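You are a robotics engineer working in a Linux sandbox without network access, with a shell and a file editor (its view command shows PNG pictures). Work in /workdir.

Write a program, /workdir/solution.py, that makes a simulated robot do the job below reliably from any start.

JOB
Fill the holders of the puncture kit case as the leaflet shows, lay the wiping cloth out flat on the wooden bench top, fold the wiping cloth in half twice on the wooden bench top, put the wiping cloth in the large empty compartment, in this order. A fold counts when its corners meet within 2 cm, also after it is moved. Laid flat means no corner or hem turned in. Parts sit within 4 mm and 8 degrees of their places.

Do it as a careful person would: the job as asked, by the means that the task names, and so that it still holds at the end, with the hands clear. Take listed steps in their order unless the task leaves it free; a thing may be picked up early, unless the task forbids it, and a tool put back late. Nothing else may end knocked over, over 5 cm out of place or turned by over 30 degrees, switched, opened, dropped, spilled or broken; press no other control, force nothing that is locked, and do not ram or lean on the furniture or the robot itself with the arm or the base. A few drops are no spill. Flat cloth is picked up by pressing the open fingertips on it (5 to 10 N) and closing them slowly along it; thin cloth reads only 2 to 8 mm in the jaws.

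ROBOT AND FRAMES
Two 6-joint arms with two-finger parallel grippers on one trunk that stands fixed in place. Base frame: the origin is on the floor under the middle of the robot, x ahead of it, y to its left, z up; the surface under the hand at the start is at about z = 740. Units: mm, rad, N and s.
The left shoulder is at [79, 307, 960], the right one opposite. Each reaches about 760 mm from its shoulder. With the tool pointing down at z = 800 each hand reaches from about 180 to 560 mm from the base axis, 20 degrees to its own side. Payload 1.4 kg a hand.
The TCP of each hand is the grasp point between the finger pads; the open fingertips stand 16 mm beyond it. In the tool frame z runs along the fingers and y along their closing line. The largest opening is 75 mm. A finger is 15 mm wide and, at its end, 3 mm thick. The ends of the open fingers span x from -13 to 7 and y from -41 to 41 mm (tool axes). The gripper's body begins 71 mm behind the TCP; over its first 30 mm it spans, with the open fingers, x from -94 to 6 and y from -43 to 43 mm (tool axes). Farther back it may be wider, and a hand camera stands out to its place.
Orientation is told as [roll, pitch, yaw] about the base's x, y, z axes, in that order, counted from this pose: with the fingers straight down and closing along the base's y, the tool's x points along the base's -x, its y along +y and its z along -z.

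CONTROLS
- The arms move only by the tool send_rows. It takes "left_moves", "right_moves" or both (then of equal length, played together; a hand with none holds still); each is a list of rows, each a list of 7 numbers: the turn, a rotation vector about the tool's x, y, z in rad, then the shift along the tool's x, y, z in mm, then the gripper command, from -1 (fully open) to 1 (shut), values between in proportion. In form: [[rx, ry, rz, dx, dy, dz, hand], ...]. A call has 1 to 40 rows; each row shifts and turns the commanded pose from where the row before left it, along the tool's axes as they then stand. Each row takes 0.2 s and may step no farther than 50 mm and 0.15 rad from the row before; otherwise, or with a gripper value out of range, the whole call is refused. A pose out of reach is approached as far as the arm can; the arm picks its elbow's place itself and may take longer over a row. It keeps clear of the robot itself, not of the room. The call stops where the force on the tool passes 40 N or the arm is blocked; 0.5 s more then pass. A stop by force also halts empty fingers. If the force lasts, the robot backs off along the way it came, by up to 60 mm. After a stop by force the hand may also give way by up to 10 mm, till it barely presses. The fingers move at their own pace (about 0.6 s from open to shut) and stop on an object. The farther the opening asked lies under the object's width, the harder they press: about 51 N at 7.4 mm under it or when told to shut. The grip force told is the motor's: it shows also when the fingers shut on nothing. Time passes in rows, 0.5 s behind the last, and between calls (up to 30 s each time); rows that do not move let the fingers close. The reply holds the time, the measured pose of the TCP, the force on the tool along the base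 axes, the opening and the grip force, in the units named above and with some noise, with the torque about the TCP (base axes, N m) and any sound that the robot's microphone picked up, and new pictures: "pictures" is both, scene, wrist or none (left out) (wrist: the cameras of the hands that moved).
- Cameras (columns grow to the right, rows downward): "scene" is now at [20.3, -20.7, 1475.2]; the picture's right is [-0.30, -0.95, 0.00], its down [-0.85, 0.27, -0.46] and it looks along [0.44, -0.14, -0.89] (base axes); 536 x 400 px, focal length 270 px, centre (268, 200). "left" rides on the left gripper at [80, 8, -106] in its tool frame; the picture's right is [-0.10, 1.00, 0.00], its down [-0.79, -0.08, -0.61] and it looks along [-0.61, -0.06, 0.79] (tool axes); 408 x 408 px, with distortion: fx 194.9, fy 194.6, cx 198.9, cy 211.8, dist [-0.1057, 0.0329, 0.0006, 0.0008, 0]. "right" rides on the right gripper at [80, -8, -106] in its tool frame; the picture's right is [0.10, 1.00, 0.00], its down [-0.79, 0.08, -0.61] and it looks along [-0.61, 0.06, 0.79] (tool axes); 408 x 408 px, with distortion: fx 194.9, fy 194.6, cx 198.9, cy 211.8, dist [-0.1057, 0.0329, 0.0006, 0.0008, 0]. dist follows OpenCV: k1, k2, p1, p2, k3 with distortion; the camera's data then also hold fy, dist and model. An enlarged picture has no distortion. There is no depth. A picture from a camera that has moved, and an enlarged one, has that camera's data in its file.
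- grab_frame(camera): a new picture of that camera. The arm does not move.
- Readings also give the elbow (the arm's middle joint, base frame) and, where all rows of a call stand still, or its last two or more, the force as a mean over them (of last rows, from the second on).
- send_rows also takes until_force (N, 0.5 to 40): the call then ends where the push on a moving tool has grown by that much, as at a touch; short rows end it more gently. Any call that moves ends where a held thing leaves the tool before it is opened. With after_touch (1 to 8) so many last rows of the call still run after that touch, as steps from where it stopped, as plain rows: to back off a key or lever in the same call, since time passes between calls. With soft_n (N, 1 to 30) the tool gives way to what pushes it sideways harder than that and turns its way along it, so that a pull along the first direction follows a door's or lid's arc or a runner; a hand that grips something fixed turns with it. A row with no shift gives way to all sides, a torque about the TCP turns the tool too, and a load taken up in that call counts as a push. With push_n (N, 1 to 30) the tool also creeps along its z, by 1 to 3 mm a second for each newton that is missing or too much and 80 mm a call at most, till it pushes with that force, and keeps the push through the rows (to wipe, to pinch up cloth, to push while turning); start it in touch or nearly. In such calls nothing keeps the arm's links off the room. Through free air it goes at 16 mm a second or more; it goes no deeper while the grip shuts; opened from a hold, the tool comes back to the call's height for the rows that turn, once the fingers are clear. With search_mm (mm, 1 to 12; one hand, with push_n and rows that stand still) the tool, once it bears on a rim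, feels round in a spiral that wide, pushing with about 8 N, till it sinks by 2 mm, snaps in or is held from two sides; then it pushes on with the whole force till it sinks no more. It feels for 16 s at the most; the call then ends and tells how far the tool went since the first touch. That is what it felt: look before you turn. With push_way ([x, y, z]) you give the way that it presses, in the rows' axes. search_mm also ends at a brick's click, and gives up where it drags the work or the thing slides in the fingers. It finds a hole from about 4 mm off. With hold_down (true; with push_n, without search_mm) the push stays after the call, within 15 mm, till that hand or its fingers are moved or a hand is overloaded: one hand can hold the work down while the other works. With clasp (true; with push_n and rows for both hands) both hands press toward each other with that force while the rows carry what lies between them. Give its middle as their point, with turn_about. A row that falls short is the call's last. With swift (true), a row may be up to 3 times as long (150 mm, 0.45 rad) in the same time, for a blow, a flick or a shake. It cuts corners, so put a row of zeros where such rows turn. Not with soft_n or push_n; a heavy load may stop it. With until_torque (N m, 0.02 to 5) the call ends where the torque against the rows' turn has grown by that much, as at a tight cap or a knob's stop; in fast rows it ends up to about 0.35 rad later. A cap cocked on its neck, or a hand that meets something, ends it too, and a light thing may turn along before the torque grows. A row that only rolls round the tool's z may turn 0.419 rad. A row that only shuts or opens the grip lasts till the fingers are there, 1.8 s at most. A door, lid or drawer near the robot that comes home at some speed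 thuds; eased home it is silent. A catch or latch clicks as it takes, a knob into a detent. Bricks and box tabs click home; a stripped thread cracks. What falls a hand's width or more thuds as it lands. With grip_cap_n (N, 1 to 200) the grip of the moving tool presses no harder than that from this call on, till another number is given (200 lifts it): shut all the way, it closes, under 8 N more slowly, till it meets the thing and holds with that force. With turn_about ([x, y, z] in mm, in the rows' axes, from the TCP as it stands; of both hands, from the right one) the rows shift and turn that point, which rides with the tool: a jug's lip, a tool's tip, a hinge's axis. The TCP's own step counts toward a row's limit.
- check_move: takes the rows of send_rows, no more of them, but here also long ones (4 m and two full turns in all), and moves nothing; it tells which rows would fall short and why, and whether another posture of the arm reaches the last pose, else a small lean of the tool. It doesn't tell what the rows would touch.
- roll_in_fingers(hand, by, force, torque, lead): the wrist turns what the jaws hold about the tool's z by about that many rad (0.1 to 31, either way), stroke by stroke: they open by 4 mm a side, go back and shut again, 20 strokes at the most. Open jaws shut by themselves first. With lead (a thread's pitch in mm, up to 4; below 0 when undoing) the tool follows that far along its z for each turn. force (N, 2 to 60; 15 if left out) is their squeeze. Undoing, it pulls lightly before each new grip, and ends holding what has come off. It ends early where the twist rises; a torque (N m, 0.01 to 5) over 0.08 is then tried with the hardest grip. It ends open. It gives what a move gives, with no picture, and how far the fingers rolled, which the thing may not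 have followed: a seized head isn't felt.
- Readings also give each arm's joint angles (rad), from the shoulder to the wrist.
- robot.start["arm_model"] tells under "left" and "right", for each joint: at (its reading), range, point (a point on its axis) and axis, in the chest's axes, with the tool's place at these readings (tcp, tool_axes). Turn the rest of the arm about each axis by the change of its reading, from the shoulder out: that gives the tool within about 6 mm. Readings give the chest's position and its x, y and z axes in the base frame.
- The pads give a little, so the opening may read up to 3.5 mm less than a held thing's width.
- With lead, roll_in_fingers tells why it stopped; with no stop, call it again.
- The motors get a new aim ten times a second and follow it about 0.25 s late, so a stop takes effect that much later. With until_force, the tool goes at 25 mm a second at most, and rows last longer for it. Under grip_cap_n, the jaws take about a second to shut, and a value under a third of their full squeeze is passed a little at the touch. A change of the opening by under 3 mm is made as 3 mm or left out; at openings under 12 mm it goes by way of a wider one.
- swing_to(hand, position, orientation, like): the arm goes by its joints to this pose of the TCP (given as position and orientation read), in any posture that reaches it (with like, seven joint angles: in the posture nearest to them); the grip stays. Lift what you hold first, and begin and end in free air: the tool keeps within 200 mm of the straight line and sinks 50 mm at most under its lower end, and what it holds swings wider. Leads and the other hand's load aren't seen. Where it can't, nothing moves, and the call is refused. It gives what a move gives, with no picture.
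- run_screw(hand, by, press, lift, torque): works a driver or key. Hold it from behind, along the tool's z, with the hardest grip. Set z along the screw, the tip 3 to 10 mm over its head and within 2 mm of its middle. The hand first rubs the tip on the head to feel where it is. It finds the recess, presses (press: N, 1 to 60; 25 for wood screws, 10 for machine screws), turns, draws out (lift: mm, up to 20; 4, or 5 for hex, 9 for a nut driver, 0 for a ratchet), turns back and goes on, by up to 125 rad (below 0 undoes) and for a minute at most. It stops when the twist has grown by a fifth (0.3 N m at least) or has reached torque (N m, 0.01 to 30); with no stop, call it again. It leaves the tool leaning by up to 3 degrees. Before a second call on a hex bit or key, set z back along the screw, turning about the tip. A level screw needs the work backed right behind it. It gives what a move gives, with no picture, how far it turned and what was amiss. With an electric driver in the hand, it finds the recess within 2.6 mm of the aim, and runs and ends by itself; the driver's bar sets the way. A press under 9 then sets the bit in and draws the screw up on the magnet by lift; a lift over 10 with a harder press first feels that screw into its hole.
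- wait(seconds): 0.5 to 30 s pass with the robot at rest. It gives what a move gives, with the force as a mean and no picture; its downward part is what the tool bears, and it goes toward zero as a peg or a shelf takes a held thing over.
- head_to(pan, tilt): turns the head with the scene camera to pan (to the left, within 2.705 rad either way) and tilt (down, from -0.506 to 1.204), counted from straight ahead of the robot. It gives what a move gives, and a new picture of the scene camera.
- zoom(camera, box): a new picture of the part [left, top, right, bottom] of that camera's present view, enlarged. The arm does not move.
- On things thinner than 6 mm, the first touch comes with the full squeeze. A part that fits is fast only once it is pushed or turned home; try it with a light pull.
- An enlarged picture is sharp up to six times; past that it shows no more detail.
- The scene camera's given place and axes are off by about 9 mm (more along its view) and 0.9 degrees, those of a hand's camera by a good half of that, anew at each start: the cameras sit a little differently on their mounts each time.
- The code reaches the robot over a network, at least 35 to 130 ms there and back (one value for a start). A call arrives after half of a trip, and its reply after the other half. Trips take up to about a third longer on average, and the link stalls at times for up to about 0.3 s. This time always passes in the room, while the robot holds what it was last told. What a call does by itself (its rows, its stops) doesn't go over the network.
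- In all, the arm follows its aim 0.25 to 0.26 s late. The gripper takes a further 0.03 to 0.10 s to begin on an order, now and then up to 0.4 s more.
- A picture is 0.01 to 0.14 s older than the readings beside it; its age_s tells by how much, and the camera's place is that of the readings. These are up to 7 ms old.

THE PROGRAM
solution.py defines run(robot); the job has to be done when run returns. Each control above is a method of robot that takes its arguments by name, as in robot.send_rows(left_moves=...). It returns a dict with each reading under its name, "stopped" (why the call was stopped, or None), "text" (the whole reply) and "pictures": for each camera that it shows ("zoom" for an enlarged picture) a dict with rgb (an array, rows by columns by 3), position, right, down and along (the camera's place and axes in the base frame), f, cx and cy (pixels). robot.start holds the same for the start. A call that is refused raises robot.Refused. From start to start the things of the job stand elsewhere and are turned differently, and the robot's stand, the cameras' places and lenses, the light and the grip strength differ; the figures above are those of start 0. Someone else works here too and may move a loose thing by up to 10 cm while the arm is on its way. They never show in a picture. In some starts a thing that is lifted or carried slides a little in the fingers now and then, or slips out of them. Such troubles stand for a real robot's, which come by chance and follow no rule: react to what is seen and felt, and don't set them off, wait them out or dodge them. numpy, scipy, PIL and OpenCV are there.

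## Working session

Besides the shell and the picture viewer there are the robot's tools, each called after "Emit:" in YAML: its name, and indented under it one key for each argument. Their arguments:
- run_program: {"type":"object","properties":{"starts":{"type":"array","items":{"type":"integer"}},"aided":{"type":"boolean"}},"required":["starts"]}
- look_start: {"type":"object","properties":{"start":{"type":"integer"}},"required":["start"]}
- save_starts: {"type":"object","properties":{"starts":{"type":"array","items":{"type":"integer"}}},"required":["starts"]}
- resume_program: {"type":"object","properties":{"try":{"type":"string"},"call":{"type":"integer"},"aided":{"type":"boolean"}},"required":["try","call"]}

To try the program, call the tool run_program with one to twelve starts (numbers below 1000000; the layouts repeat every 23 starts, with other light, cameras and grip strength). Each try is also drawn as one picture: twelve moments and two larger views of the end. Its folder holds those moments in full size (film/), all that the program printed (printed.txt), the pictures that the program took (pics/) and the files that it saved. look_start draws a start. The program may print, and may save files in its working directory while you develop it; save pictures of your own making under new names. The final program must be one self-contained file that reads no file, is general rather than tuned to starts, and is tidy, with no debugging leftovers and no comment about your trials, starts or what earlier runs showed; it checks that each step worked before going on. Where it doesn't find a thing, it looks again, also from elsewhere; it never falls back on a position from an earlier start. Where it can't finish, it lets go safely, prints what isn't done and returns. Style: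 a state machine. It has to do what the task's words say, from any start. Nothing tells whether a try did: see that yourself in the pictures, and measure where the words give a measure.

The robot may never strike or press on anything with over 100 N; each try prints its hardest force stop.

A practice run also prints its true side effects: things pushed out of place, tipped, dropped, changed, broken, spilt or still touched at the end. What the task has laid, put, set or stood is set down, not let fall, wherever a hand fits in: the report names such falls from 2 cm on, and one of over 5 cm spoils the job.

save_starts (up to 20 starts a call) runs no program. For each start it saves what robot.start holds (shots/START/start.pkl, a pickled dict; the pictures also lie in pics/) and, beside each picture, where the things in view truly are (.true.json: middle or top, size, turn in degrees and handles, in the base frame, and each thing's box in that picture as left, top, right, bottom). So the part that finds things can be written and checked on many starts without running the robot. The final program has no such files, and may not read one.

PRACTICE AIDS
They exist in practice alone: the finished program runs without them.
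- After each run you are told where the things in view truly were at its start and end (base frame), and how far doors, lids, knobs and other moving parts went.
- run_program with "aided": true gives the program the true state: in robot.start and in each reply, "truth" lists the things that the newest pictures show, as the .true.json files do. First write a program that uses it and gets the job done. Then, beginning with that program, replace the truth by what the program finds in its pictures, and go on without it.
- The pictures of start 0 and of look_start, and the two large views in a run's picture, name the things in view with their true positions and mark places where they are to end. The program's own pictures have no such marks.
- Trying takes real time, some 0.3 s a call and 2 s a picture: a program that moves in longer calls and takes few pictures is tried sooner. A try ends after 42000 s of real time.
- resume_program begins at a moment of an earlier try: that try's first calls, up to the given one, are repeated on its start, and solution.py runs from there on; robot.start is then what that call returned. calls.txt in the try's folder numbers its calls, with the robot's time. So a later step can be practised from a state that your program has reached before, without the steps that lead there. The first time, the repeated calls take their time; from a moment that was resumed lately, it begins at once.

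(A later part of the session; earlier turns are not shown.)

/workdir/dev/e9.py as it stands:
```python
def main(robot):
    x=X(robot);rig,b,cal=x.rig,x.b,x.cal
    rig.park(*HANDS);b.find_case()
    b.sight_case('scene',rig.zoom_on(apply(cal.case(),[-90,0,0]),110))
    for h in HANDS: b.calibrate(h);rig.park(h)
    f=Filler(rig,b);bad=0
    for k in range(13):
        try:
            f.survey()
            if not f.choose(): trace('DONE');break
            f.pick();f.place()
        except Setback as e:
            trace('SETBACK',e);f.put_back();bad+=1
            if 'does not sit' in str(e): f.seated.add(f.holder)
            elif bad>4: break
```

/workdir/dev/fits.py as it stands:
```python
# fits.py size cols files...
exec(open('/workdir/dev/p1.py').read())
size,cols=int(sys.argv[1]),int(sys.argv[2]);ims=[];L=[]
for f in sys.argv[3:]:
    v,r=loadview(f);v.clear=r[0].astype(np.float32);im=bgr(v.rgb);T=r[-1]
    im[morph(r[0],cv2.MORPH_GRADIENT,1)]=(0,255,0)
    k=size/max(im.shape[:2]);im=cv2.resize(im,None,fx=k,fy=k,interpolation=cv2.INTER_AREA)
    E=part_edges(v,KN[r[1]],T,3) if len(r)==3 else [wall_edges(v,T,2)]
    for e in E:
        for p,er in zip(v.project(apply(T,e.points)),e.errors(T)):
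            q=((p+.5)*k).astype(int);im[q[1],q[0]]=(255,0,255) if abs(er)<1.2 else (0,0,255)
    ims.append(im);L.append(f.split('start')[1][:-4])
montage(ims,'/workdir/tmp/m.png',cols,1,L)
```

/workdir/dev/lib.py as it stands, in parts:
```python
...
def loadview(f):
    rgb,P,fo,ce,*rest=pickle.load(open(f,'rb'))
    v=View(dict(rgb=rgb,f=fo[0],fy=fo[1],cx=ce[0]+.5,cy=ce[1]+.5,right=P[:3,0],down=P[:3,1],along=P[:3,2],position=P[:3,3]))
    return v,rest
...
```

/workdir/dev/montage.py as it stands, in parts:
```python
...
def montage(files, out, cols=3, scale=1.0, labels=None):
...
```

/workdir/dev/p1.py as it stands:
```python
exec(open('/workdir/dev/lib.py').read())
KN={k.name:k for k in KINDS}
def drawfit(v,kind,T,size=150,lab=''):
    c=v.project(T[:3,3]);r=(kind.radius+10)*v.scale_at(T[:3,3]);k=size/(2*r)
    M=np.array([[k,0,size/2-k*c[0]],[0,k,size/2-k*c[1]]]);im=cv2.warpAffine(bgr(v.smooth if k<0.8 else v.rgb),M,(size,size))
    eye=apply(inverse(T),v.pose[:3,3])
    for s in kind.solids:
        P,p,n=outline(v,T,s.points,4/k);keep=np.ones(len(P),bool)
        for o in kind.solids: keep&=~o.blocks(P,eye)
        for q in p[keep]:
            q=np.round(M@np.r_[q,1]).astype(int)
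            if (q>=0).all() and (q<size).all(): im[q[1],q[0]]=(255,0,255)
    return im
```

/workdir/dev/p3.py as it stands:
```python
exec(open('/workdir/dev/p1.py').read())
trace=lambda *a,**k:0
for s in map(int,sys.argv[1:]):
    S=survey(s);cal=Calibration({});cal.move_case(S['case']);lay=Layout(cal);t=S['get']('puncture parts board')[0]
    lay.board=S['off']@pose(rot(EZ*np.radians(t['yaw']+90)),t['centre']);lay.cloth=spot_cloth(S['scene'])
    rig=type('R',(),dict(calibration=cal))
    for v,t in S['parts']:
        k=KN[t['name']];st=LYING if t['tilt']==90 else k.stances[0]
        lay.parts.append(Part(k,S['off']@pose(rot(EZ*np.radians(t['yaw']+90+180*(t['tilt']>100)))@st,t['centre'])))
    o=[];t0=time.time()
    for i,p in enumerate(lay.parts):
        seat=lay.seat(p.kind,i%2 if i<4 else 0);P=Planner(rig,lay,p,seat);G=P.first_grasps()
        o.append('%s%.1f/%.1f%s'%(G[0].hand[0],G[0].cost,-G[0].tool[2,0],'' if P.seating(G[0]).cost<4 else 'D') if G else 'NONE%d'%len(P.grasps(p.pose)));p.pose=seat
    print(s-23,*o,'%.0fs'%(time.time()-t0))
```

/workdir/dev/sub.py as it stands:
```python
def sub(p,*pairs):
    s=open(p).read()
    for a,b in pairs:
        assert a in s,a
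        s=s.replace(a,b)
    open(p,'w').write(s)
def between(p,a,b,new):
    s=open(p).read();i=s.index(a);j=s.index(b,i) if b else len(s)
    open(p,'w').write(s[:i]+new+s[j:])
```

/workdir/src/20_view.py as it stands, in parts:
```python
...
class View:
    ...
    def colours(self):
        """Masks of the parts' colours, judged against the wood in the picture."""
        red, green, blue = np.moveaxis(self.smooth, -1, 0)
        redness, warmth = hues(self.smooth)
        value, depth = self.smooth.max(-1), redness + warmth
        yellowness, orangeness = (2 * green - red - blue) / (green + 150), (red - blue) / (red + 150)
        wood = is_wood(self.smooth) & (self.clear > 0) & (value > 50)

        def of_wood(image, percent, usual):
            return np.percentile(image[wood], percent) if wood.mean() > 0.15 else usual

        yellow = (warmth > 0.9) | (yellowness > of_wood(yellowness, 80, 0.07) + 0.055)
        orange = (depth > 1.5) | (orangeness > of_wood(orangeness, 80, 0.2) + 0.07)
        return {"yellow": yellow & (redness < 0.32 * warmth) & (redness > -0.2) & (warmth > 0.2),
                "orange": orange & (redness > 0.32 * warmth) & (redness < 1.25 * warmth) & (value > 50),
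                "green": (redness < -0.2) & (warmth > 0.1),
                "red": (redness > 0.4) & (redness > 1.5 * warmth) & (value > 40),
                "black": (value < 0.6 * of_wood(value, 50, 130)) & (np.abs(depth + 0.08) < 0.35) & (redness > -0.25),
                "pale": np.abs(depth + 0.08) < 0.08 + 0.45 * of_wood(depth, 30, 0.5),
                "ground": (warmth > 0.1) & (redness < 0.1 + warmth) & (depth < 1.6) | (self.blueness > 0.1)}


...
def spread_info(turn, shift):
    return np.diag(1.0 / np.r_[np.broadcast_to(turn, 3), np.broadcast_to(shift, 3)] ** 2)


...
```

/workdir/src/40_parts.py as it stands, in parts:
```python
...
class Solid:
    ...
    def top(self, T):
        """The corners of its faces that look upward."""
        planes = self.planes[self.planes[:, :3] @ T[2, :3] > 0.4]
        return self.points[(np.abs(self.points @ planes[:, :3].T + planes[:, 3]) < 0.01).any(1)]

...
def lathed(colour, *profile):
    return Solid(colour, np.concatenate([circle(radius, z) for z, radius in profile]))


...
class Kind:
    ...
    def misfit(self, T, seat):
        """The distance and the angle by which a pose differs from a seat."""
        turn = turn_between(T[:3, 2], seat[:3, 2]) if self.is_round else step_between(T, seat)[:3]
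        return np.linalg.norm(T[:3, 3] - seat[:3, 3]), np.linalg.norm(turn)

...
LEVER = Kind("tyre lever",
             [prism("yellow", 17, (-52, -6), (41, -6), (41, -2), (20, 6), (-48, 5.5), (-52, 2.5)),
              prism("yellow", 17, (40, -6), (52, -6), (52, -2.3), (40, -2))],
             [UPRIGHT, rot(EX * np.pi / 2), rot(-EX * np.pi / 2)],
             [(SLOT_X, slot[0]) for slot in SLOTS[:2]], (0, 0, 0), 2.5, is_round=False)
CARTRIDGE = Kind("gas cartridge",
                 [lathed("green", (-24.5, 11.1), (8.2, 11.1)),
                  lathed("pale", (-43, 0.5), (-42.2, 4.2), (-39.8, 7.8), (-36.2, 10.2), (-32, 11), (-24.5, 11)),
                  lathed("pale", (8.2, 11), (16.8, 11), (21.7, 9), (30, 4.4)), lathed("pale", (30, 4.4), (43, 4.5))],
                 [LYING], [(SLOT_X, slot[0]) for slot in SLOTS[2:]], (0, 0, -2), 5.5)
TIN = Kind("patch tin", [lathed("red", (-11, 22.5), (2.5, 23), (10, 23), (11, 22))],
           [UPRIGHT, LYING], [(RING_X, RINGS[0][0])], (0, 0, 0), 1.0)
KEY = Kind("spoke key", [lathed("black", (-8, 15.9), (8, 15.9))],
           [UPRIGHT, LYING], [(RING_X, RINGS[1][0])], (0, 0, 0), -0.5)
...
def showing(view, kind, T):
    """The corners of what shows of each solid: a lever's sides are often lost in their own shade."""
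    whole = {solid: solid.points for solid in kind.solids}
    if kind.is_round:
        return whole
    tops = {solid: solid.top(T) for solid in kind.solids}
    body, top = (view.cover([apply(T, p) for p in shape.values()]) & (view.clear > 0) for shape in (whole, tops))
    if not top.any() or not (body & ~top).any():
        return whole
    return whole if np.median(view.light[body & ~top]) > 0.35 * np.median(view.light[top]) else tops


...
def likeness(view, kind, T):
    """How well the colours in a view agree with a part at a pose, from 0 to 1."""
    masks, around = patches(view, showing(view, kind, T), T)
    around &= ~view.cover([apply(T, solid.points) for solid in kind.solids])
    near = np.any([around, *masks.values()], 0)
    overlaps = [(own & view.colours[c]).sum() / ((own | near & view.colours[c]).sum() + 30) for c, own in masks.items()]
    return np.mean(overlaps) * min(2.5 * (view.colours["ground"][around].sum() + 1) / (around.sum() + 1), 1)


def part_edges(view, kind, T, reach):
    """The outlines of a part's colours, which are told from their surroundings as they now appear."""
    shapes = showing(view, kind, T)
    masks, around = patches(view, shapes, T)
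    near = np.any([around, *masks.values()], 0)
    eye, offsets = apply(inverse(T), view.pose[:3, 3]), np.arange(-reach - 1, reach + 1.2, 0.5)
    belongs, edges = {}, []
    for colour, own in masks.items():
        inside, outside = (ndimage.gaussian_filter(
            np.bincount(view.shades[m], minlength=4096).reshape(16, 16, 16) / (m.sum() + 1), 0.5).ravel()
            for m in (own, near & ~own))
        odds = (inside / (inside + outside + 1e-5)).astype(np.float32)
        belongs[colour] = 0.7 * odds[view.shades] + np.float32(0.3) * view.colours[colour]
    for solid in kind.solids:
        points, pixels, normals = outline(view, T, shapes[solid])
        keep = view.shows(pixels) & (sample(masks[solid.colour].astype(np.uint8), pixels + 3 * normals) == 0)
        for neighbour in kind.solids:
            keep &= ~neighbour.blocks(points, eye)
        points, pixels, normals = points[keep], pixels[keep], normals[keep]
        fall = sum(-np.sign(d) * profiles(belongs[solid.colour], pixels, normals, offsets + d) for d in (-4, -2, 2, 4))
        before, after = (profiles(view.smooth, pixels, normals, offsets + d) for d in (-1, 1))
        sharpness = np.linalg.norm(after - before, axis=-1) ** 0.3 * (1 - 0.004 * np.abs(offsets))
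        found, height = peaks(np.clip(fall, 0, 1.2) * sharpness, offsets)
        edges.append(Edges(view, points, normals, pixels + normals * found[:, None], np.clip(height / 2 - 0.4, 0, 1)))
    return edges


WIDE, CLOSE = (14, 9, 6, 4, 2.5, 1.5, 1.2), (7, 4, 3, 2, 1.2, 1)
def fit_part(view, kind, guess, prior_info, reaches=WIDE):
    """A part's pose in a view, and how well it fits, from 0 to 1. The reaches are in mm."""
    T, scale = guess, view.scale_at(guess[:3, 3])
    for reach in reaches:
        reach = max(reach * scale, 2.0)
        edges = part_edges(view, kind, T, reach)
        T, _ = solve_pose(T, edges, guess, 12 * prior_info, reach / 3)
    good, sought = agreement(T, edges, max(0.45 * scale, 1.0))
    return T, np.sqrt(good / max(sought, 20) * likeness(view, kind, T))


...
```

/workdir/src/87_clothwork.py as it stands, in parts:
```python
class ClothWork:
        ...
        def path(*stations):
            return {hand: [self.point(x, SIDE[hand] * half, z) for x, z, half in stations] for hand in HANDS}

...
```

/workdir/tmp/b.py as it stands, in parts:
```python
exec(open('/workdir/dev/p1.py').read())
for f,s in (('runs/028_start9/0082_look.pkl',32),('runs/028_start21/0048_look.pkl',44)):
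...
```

```bash
cd /workdir && cat > dev/f.sh <<'E'
#!/bin/bash
cd /workdir; for d in "$@"; do echo "== $d"; grep "SETBACK\|CRASH\|SEA\|CHECK\|DONE\|stopped" $d/printed.txt | sed -E 's/^\[([0-9]*) [0-9]*s\]/\1/; s/tyre |gas |patch |spoke |glue //; s/([0-9]\.[0-9])[0-9]/\1/g; s/ +/ /g; s/\[ /[/g; s/ \]/]/g; s/,//g; s/[0-9]* SEAT [a-z]* //; s/[0-9]* SEARCHED /s/; s/CHECK //' | awk '/^[0-9] \[|^s\[/{a=a" "$0;next}{print $0" "a;a=""}' | uniq -f1| cut -c1-${W:-170}; done
E
chmod +x dev/f.sh; dev/f.sh runs/029*
```

```text
== runs/029_start0
81 lever 0.9 [-0.7 -0.6 1.0] 1.1 ([2 0 0] 0 -1)  0 [0.2 0.8 -0.4]
89 SETBACK there is no way to grip the lever 
130 SETBACK the lever was not gripped 
== runs/029_start12
91 lever 0.9 [-0.1 1.5 -0.4] 1.3 ([2 2 0] 0 0)  0 [-0.2 1.8 0.6]
151 lever 0.9 [1.5 -1.3 3.0] 2.9 ([2 -1 3] 3 0)  0 [-0.1 -0.4 2.7] s[0.1 -0.5 1.6]
151 SETBACK the lever does not sit in its holder 
211 cartridge 0.7 [-2.6 0.1 -0.7] 1.1 ([-1 1 0] 0 -1)  0 [-0.3 -0.0 1.6]
258 cartridge 0.7 [-1.8 0.6 -0.9] 0.7 ([-2 1 0] 0 0)  0 [-2.1 0.6 -3.2]
304 tin 0.6 [-3.3 -2.7 0.7] 0.4 ([-4 -3 7] 20 -57)  0 [0.3 0.0 3.1] s[0.4 -1.2 2.1]
304 SETBACK the tin does not sit in its holder 
357 key 0.5 [2.1 -0.0 1.0] 2.9 ([0 0 5] 21 -74)  0 [5.4 3.3 11.8] s[5.7 3.4 11.5] 1 [12.5 4.4 7.0] s[12.5 4.4 7.0] 2 [8.4 3.1 10.0] s[8.4 3.1 10.0] 3 [8.5 3.1 10.0] s[8.5
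435 bottle 0.6 [-1.2 -0.0 -1.5] 0.6 ([-1 -1 0] 0 57)  0 [-0.7 -0.8 -1.9]
441 DONE 
== runs/029_start18
117 lever 0.7 [0.4 -0.8 0.6] 3.3 ([10 -2 3] 6 -180)  0 [1.8 0.2 4.6] s[2.1 1.5 2.5] 1 [-3.5 0.6 1.3]
185 lever 0.9 [0.0 0.9 -0.0] 2.0 ([-1 1 0] 0 0)  0 [0.1 0.1 -0.5]
255 cartridge 0.7 [0.5 0.1 0.1] 0.4 ([0 0 0] 12 0)  0 [-0.1 -0.8 -1.0]
321 cartridge 0.6 [0.1 -0.6 -0.5] 0.3 ([0 0 0] 27 0)  0 [0.4 -1.3 -1.6]
365 tin 0.4 [-0.1 0.7 0.4] 0.7 ([1 0 0] 0 15)  0 [-0.2 1.0 -3.5]
389 SETBACK the tin cannot be made out in the fingers 
== runs/029_start21
87 lever 0.8 [-0.9 -1.1 0.8] 0.9 ([5 -1 3] 4 0)  0 [0.2 -0.4 2.4] s[0.8 -0.8 0.4]
126 SETBACK a move was stopped: right hand out of reach approached as far as the arm can: row 22 (row 22: the arm would meet the robot's body; short by 6.0 mm and 0.07 ra
198 SETBACK a move was stopped: left hand out of reach approached as far as the arm can: row 2 (row 2: the arm can't take that pose from this posture; short by 11.0 mm an
253 lever 0.9 [-0.2 -0.3 -0.3] 2.0 ([-1 -1 0] 0 -1)  0 [0.3 0.5 4.0] s[0.4 0.6 -1.6]
305 cartridge 0.6 [0.6 0.1 -0.0] 0.9 ([2 -1 0] 10 0)  0 [1.4 0.9 -1.5]
352 cartridge 0.7 [1.7 0.5 1.3] 2.0 ([2 0 2] 10 0)  0 [1.4 0.7 0.8]
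381 SETBACK the tin cannot be made out in the fingers 
396 SETBACK a move was stopped: left hand out of reach approached as far as the arm can: row 13 (row 13: the arm would meet the robot's body; short by 20.0 mm and 0.0 rad
407 SETBACK a move was stopped: left hand out of reach approached as far as the arm can: row 13 (row 13: the arm would meet the robot's body; short by 17.0 mm and 0.0 rad
== runs/029_start7
84 lever 0.9 [-1.3 0.2 0.6] 0.8 ([-1 0 0] 0 0)  0 [0.2 0.5 -0.5]
130 lever 0.9 [-0.3 0.1 1.0] 1.5 ([1 -1 0] 0 -1)  0 [-0.2 -0.3 3.3] s[1.5 1.1 1.9]
175 cartridge 0.7 [-1.7 0.9 -1.0] 0.8 ([0 1 0] 6 0)  0 [-1.3 0.4 -1.1]
222 cartridge 0.7 [-0.1 -1.2 -1.6] 0.5 ([0 -1 0] 8 0)  0 [-0.9 1.6 -1.4]
278 tin 0.6 [0.3 -0.7 -0.9] 2.6 ([0 -2 0] 0 5)  0 [-0.6 -1.2 6.7] s[0.4 -0.9 5.2] 1 [0.6 -0.2 0.7]
318 key 0.2 [-0.0 0.8 -0.1] 0.1 ([-12 18 7] 30 -34)  0 [-2.1 2.2 -0.7]
318 SETBACK the key does not sit in its holder 
325 SETBACK there is no way to grip the key 
342 SETBACK the key was not gripped 
354 SETBACK there is no way to grip the key 
== runs/029_start9
88 lever 0.9 [-0.6 -0.3 1.1] 1.0 ([2 0 0] 0 -1)  0 [1. 0.4 3.2] s[1.2 1.0 1.3]
130 lever 0.9 [0.6 -0.7 -0.1] 1.8 ([1 0 0] 0 0)  0 [-0.6 0.3 1.1]
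201 cartridge 0.6 [-1.5 -0.8 -0.8] 0.6 ([-1 0 0] 135 180)  0 [-1.1 0.5 -1.5]
264 cartridge 0.7 [0.9 0.2 -0.4] 1.0 ([2 0 0] 9 0)  0 [0.3 1.6 -1.2]
309 tin 0.8 [0.0 0.4 0.7] 0.8 ([0 1 4] 11 -11)  0 [0.2 1.1 3.4] s[-0.5 -1.3 0.1]
345 SETBACK the key cannot be made out in the fingers 
346 NOTE send_rows stopped in row 1 (right hand): the held thing left the tool; the commanded pose is now the measured one 
 ~[346 466s] lag right [-0.7 -0.7 -0.2 0.2 7.9 -40.0] [-2.1 -1.3 0.5] [] stopped in row 1 (right hand): the held thing left the tool; the commanded pose is now the measur
392 key 0.4 [-0.9 1.0 1.0] 1.4 ([11 -5 8] 0 -47)  0 [-1.9 1.8 4.7] s[-0.4 1.0 1.3]
460 bottle 0.7 [-0.8 -0.0 -1.5] 0.8 ([0 1 0] 0 83)  0 [0.7 0.2 -1.7]
466 DONE 
```

```bash
cd /workdir
grep -h 'gripped\|GRASP\|] hold' runs/029_start12/printed.txt runs/029_start7/printed.txt runs/029_start9/printed.txt | grep -A3 'GRASP.*\(key\|tin\)' | grep -v '^--' | cut -d' ' -f1,3- | tr -s ' ' | cut -c1-70 | head -24; ls runs/029_start12/0{29,30,31,32,33}*{hold,check}.pkl runs/029_start7/03[01]*{hold,check}.pkl runs/029_start9/03[0-9]*{hold,check}.pkl 2>/dev/null | sed 's/.*start//' | tr '\n' ' '
```

```text
[268 GRASP patch tin right 0.94 yaw 1.22 tilt -0.0 sway -0.0
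[274 gripped 45.5 46.0 [ 0.15 0.1 -1.38]
[277 hold 0.76 0.76 [-1. 0.21 -0.41] 0.06 45.5
[281 hold 0.81 0.81 [-0.01 -0.13 -0.01] 0.02 45.5
[315 GRASP spoke key right 1.05 yaw 1.26 tilt 0.1 sway -0.0
[327 gripped 30.6 31.8 [-0.53 -1.07 -1.81]
[330 hold 0.67 0.67 [ 0.69 -0.01 -0.14] 0.06 30.6
[334 hold 0.56 0.55 [-13.41 1.17 10.15] 21.51 30.6
[232 GRASP patch tin left 0.98 yaw -0.88 tilt -0.0 sway 0.0
[240 gripped 45.5 46.0 [0.96 0.75 0.01]
[242 hold 0.87 0.87 [ 0.46 0.06 -0.29] 0.03 45.5
[246 hold 0.7 0.7 [-0.23 0.03 -0.06] 0.01 45.5
[288 GRASP spoke key left 1.02 yaw -0.52 tilt -0.0 sway 0.0
[297 gripped 31.2 31.8 [-0.05 0.11 0.01]
[299 hold 0.68 0.68 [0.06 0.14 0.1 ] 0.01 31.2
[303 hold 0.65 0.56 [-12.64 -1.06 11.24] 22.36 31.2
[333 GRASP spoke key right 1.15 yaw 0.94 tilt 0.1 sway -0.03
[342 gripped 15.8 31.8 [-2.45 3.5 1.38]
[342 SETBACK the spoke key was not gripped
[49 GRASP tyre lever right 1.02 yaw -0.01 tilt -0.0 sway 0.0
[272 GRASP patch tin right 0.82 yaw 0.96 tilt -0.0 sway 0.0
[280 gripped 45.5 46.0 [ 0.35 -0.05 -1.03]
[282 hold 0.85 0.85 [ 0.23 0.52 -0.06] 0.09 45.5
[286 hold 0.68 0.59 [-3.22 0.12 3.14] 0.12 45.5
12/0304_check.pkl 12/0330_hold.pkl 12/0334_hold.pkl 12/0339_hold.pkl 7/0303_hold.pkl 7/0318_check.pkl 9/0309_check.pkl 9/0345_hold.pkl 9/0367_hold.pkl 9/0371_hold.pkl 9/0392_check.pkl 
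```

```bash
cd /workdir && R=runs/029_start; python3 dev/fits.py 260 5 ${R}12/0281_hold.pkl ${R}12/0304_check.pkl ${R}12/0334_hold.pkl ${R}7/0303_hold.pkl ${R}9/0286_hold.pkl ${R}9/0309_check.pkl ${R}9/0345_hold.pkl ${R}18/0389_hold.pkl ${R}21/0381_hold.pkl ${R}21/0087_check.pkl
```

```text
(no output)
```

View /workdir/tmp/m.png

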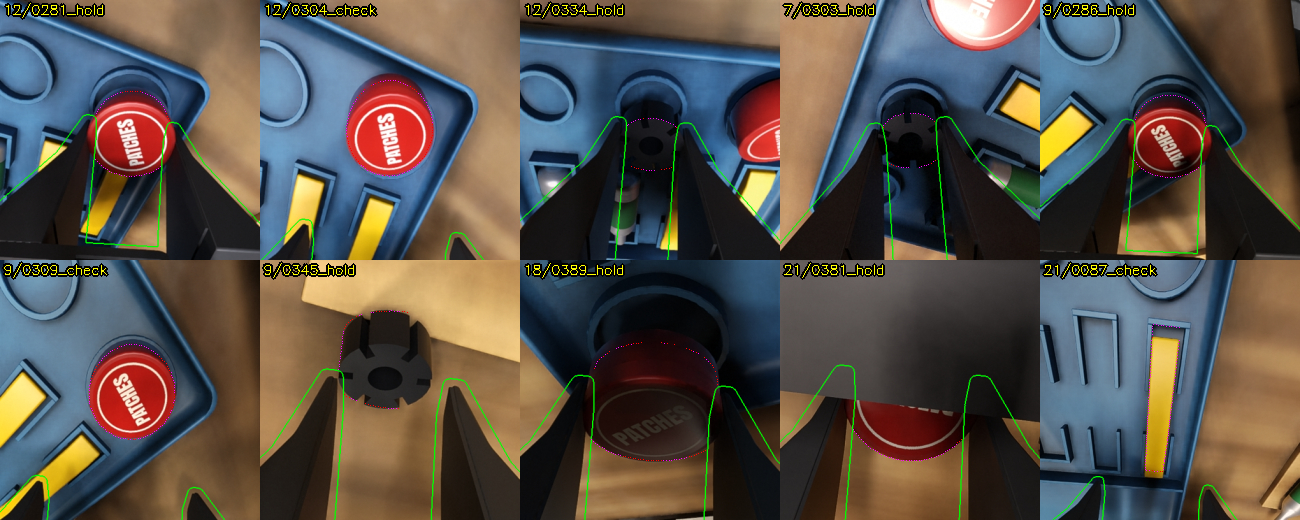

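```bash
cd /workdir && python3 - <<'E'
import sys;sys.path.insert(0,'/workdir/dev')
from sub import *
f='/workdir/src/40_parts.py'
sub(f,('guess, 12 * prior_info, reach / 3)','guess, 12 * prior_info / max(reach / 3, 1) ** 2, reach / 3)'),
('''    """The corners of what shows of each solid: a lever's sides are often lost in their own shade."""
    whole = {solid: solid.points for solid in kind.solids}
    if kind.is_round:
        return whole
    tops = {solid: solid.top(T) for solid in kind.solids}
''','''    """The corners of what shows of each solid.

    The key's sides mirror the ground, and a lever's are often lost in their own shade.
    """
    whole = {solid: solid.points for solid in kind.solids if solid.colour}
    if kind not in (LEVER, KEY):
        return whole
    tops = {solid: solid.top(T) for solid in kind.solids}
    if kind is KEY:
        return tops
'''),
('''[lathed("red", (-11, 22.5), (2.5, 23), (10, 23), (11, 22))],
''','''[lathed("red", (6, 23), (10, 23), (11, 22)), lathed(None, (-11, 22.5), (6, 22.5)),
                         lathed("white", (11, 20.2), (11.05, 20.2)), lathed("red", (11.05, 18.9), (11.1, 18.9))],
'''),('''    for solid in kind.solids:
        points, pixels, normals = outline''','''    for solid in shapes:
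        points, pixels, normals = outline'''),
('''for c, own in masks.items()]''','''
                for c, own in masks.items() if c != "white"]'''),
('''        points, pixels, normals = points[keep], pixels[keep], normals[keep]
        fall =''','''        keep &= (kind is not TIN) | (points[:, 2] > 7)  # its lid fades into its mirroring side
        points, pixels, normals = points[keep], pixels[keep], normals[keep]
        fall ='''),('pixels + 3 * normals) == 0)','pixels + 2 * normals) == 0)'))
sub('/workdir/src/20_view.py',('''                "pale":''','''                "white": green > 1.25 * cv2.blur(green, (11, 11)),
                "pale":'''),('(redness > 0.4) & (redness > 1.5 * warmth) & (value > 40)','(redness > 0.3) & (redness > 0.15 + 1.2 * warmth) & (value > 25)'))
E
cat > dev/p4.py <<'E'
exec(open('/workdir/dev/p1.py').read())
import re
ims=[];L=[];out={}
for f in sorted(sum([glob.glob(a+'*/*_check.pkl') for a in sys.argv[1:]],[])):
    v,r=loadview(f);v.clear=r[0].astype(np.float32);k=KN[r[1]];C=loadview(f.replace('check','case'))[1][-1]
    seat=min((C@s for s in k.seats),key=lambda s:np.linalg.norm(s[:3,3]-r[2][:3,3]))
    n=int(f[-14:-10]);line=[l for l in open(f.rsplit('/',1)[0]+'/printed.txt') if l.startswith(f'[{n} ') and 'CHECK' in l][0]
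    tr=eval(line[line.index('(['):]);T,s=fit_part(v,k,seat,spread_info(0.15,4),WIDE[1:])
    e=C[:3,:3].T@(T[:3,3]-seat[:3,3]);out.setdefault(k.name,[]).append('%.1f|%.1f %.1f %.1f %d|%d %d %d %d'%(s,*e,k.misfit(T,seat)[1]*57,*tr[0],tr[1]*(k is not CARTRIDGE)))
    if k in(TIN,KEY): ims.append(drawfit(v,k,T,140));L.append('')
for k,o in out.items(): print(k,' ; '.join(o))
montage(ims[:9],'tmp/m.png',9,1,L)
E
python3 dev/p4.py runs/029; grep 'look\|fits\|GRASP\|gripped' runs/029_start18/printed.txt | awk -F'[][ ]+' '{n=($2=="~")?$3:$2} n>45&&n<110&&/lever|gripped/' | cut -c1-95 | head -14;  grep -B2 -m1 SETBACK runs/029_start0/printed.txt | cut -c1-100;  grep 'look\|GRASP\|gripped' runs/029_start0/printed.txt | tail -4
```

```text
tyre lever 0.9|-0.7 -0.6 1.1 1|2 0 0 0 ; 1.0|-0.1 1.5 -0.5 1|2 2 0 0 ; 1.0|1.4 -1.3 3.5 2|2 -1 3 3 ; 0.7|-0.3 -0.8 5.8 9|10 -2 3 6 ; 0.9|0.2 1.0 0.3 2|-1 1 0 0 ; 0.9|-0.9 -1.2 1.7 3|5 -1 3 4 ; 1.0|-0.2 -0.3 -0.2 2|-1 -1 0 0 ; 1.0|-1.5 0.3 1.1 1|-1 0 0 0 ; 1.0|-0.4 0.2 1.2 2|1 -1 0 0 ; 0.9|-0.6 -0.4 1.4 1|2 0 0 0 ; 1.0|0.7 -0.8 0.0 2|1 0 0 0
gas cartridge 0.8|-2.9 0.2 -0.5 1|-1 1 0 0 ; 0.7|-1.8 0.6 -1.1 0|-2 1 0 0 ; 0.7|0.6 0.1 0.3 0|0 0 0 0 ; 0.7|-0.4 -0.7 -1.3 0|0 0 0 0 ; 0.7|-0.1 -0.0 1.3 3|2 -1 0 0 ; 0.8|1.8 0.6 1.4 2|2 0 2 0 ; 0.7|-1.7 1.0 -1.3 1|0 1 0 0 ; 0.7|0.6 -1.3 -2.2 0|0 -1 0 0 ; 0.7|-1.7 -0.8 -0.6 1|-1 0 0 0 ; 0.7|0.7 0.2 -0.2 1|2 0 0 0
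patch tin 0.5|0.4 -0.6 -2.0 9|-4 -3 7 20 ; 0.4|4.6 1.0 1.0 8|1 0 0 0 ; 0.3|-2.0 0.7 12.8 8|0 -2 0 0 ; 0.4|0.7 0.3 9.3 6|0 1 4 11
spoke key 0.6|-5.0 -0.3 1.6 14|0 0 5 21 ; 0.5|-1.0 2.5 -4.3 9|-12 18 7 30 ; 0.4|-1.7 1.5 1.3 2|11 -5 8 0
glue bottle 0.7|-1.1 -0.1 -2.3 0|-1 -1 0 0 ; 0.7|-0.7 -0.2 -2.0 0|0 1 0 0
  ~[46 56s] fits tyre lever [0.7  0.6  0.51 0.45 0.43]
[46 56s] look tyre lever 0.7 [-2.79 -1.54 -1.98] 0.01 0.0
  ~[49 64s] fits tyre lever [0.98 0.81]
[49 64s] look tyre lever 0.98 [1.69 2.94 3.22] 0.02 0.01
[49 64s] GRASP tyre lever right 4.38 yaw -0.0 tilt -0.0 sway 0.0
[58 75s] gripped 17.2 17.0 [ 2.27 -0.35  1.33]
  ~[71 90s] fits tyre lever [0.95 0.94 0.78 0.79 0.78]
  ~[71 90s] fits tyre lever [0.83 0.8  0.73 0.7  0.66]
  ~[73 97s] fits tyre lever [0.67 0.63 0.47 0.43 0.38]
[73 97s] look tyre lever 0.67 [ 0.44 -0.2  -1.51] 0.0 0.0
  ~[75 101s] fits tyre lever [0.56 0.53 0.4  0.4  0.29]
[75 101s] look tyre lever 0.56 [ 0.71 12.26  3.19] 3.12 0.0
  ~[77 108s] fits tyre lever [0.95 0.88]
[77 108s] look tyre lever 0.95 [  0.27 -11.44   0.53] 3.13 0.01
  ~[89 112s] fits tyre lever [0.86 0.85 0.78 0.78 0.75]
[89 112s] look tyre lever 0.86 [-6.9   5.24 -1.96] 1.47 1.83
[89 112s] SETBACK there is no way to grip the tyre lever
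[124 182s] look tyre lever 0.89 [ 1.36  0.31 13.67] 0.28 0.11
[124 182s] GRASP tyre lever right 1.32 yaw -1.02 tilt -0.1 sway 0.08
[130 192s] gripped 0.0 17.0 [ 0.4  -0.04 -1.87]
[130 192s] SETBACK the tyre lever was not gripped
```

View /workdir/tmp/m.png

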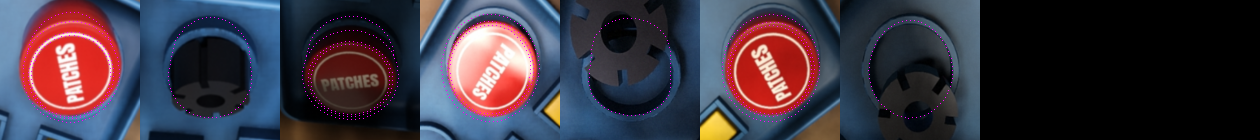

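```bash
cd /workdir && wc -l src/*.py dev/*.py dev/*.sh && ls runs | tail -20
```

```text
   104 src/00_head.py
   108 src/10_arm.py
   205 src/20_view.py
   136 src/30_case.py
    42 src/35_board.py
   218 src/40_parts.py
   136 src/50_cloth.py
    66 src/55_layout.py
   129 src/60_calib.py
   233 src/70_rig.py
   110 src/80_job.py
   110 src/82_planner.py
   301 src/83_filler.py
    88 src/85_clothhands.py
   156 src/87_clothwork.py
    37 dev/armfit.py
    29 dev/armfit2.py
    38 dev/armfit3.py
    32 dev/ba.py
    87 dev/base0.py
    87 dev/casefit.py
     7 dev/corners.py
    61 dev/debug.py
    26 dev/e1.py
    44 dev/e2.py
    28 dev/e3.py
    13 dev/e4.py
    28 dev/e5.py
    28 dev/e6.py
    14 dev/e7.py
    35 dev/e8.py
    15 dev/e9.py
     4 dev/embed.py
    44 dev/fing.py
    13 dev/fits.py
    23 dev/k0.py
    24 dev/lib.py
    17 dev/montage.py
    13 dev/p1.py
    22 dev/p2.py
    14 dev/p3.py
    12 dev/p4.py
    33 dev/shape.py
     9 dev/sub.py
    13 dev/t.py
     8 dev/tops.py
    50 dev/x.py
     7 dev/y.py
     3 dev/build.sh
     2 dev/c.sh
     2 dev/f.sh
     3 dev/m.sh
     2 dev/p.sh
  3069 total
025_start0
025_start1
025_start11
025_start13
025_start14
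025_start3
025_start4
025_start7
026_start7
027_start12
027_start7
028_start21
028_start7
028_start9
029_start0
029_start12
029_start18
029_start21
029_start7
029_start9
```

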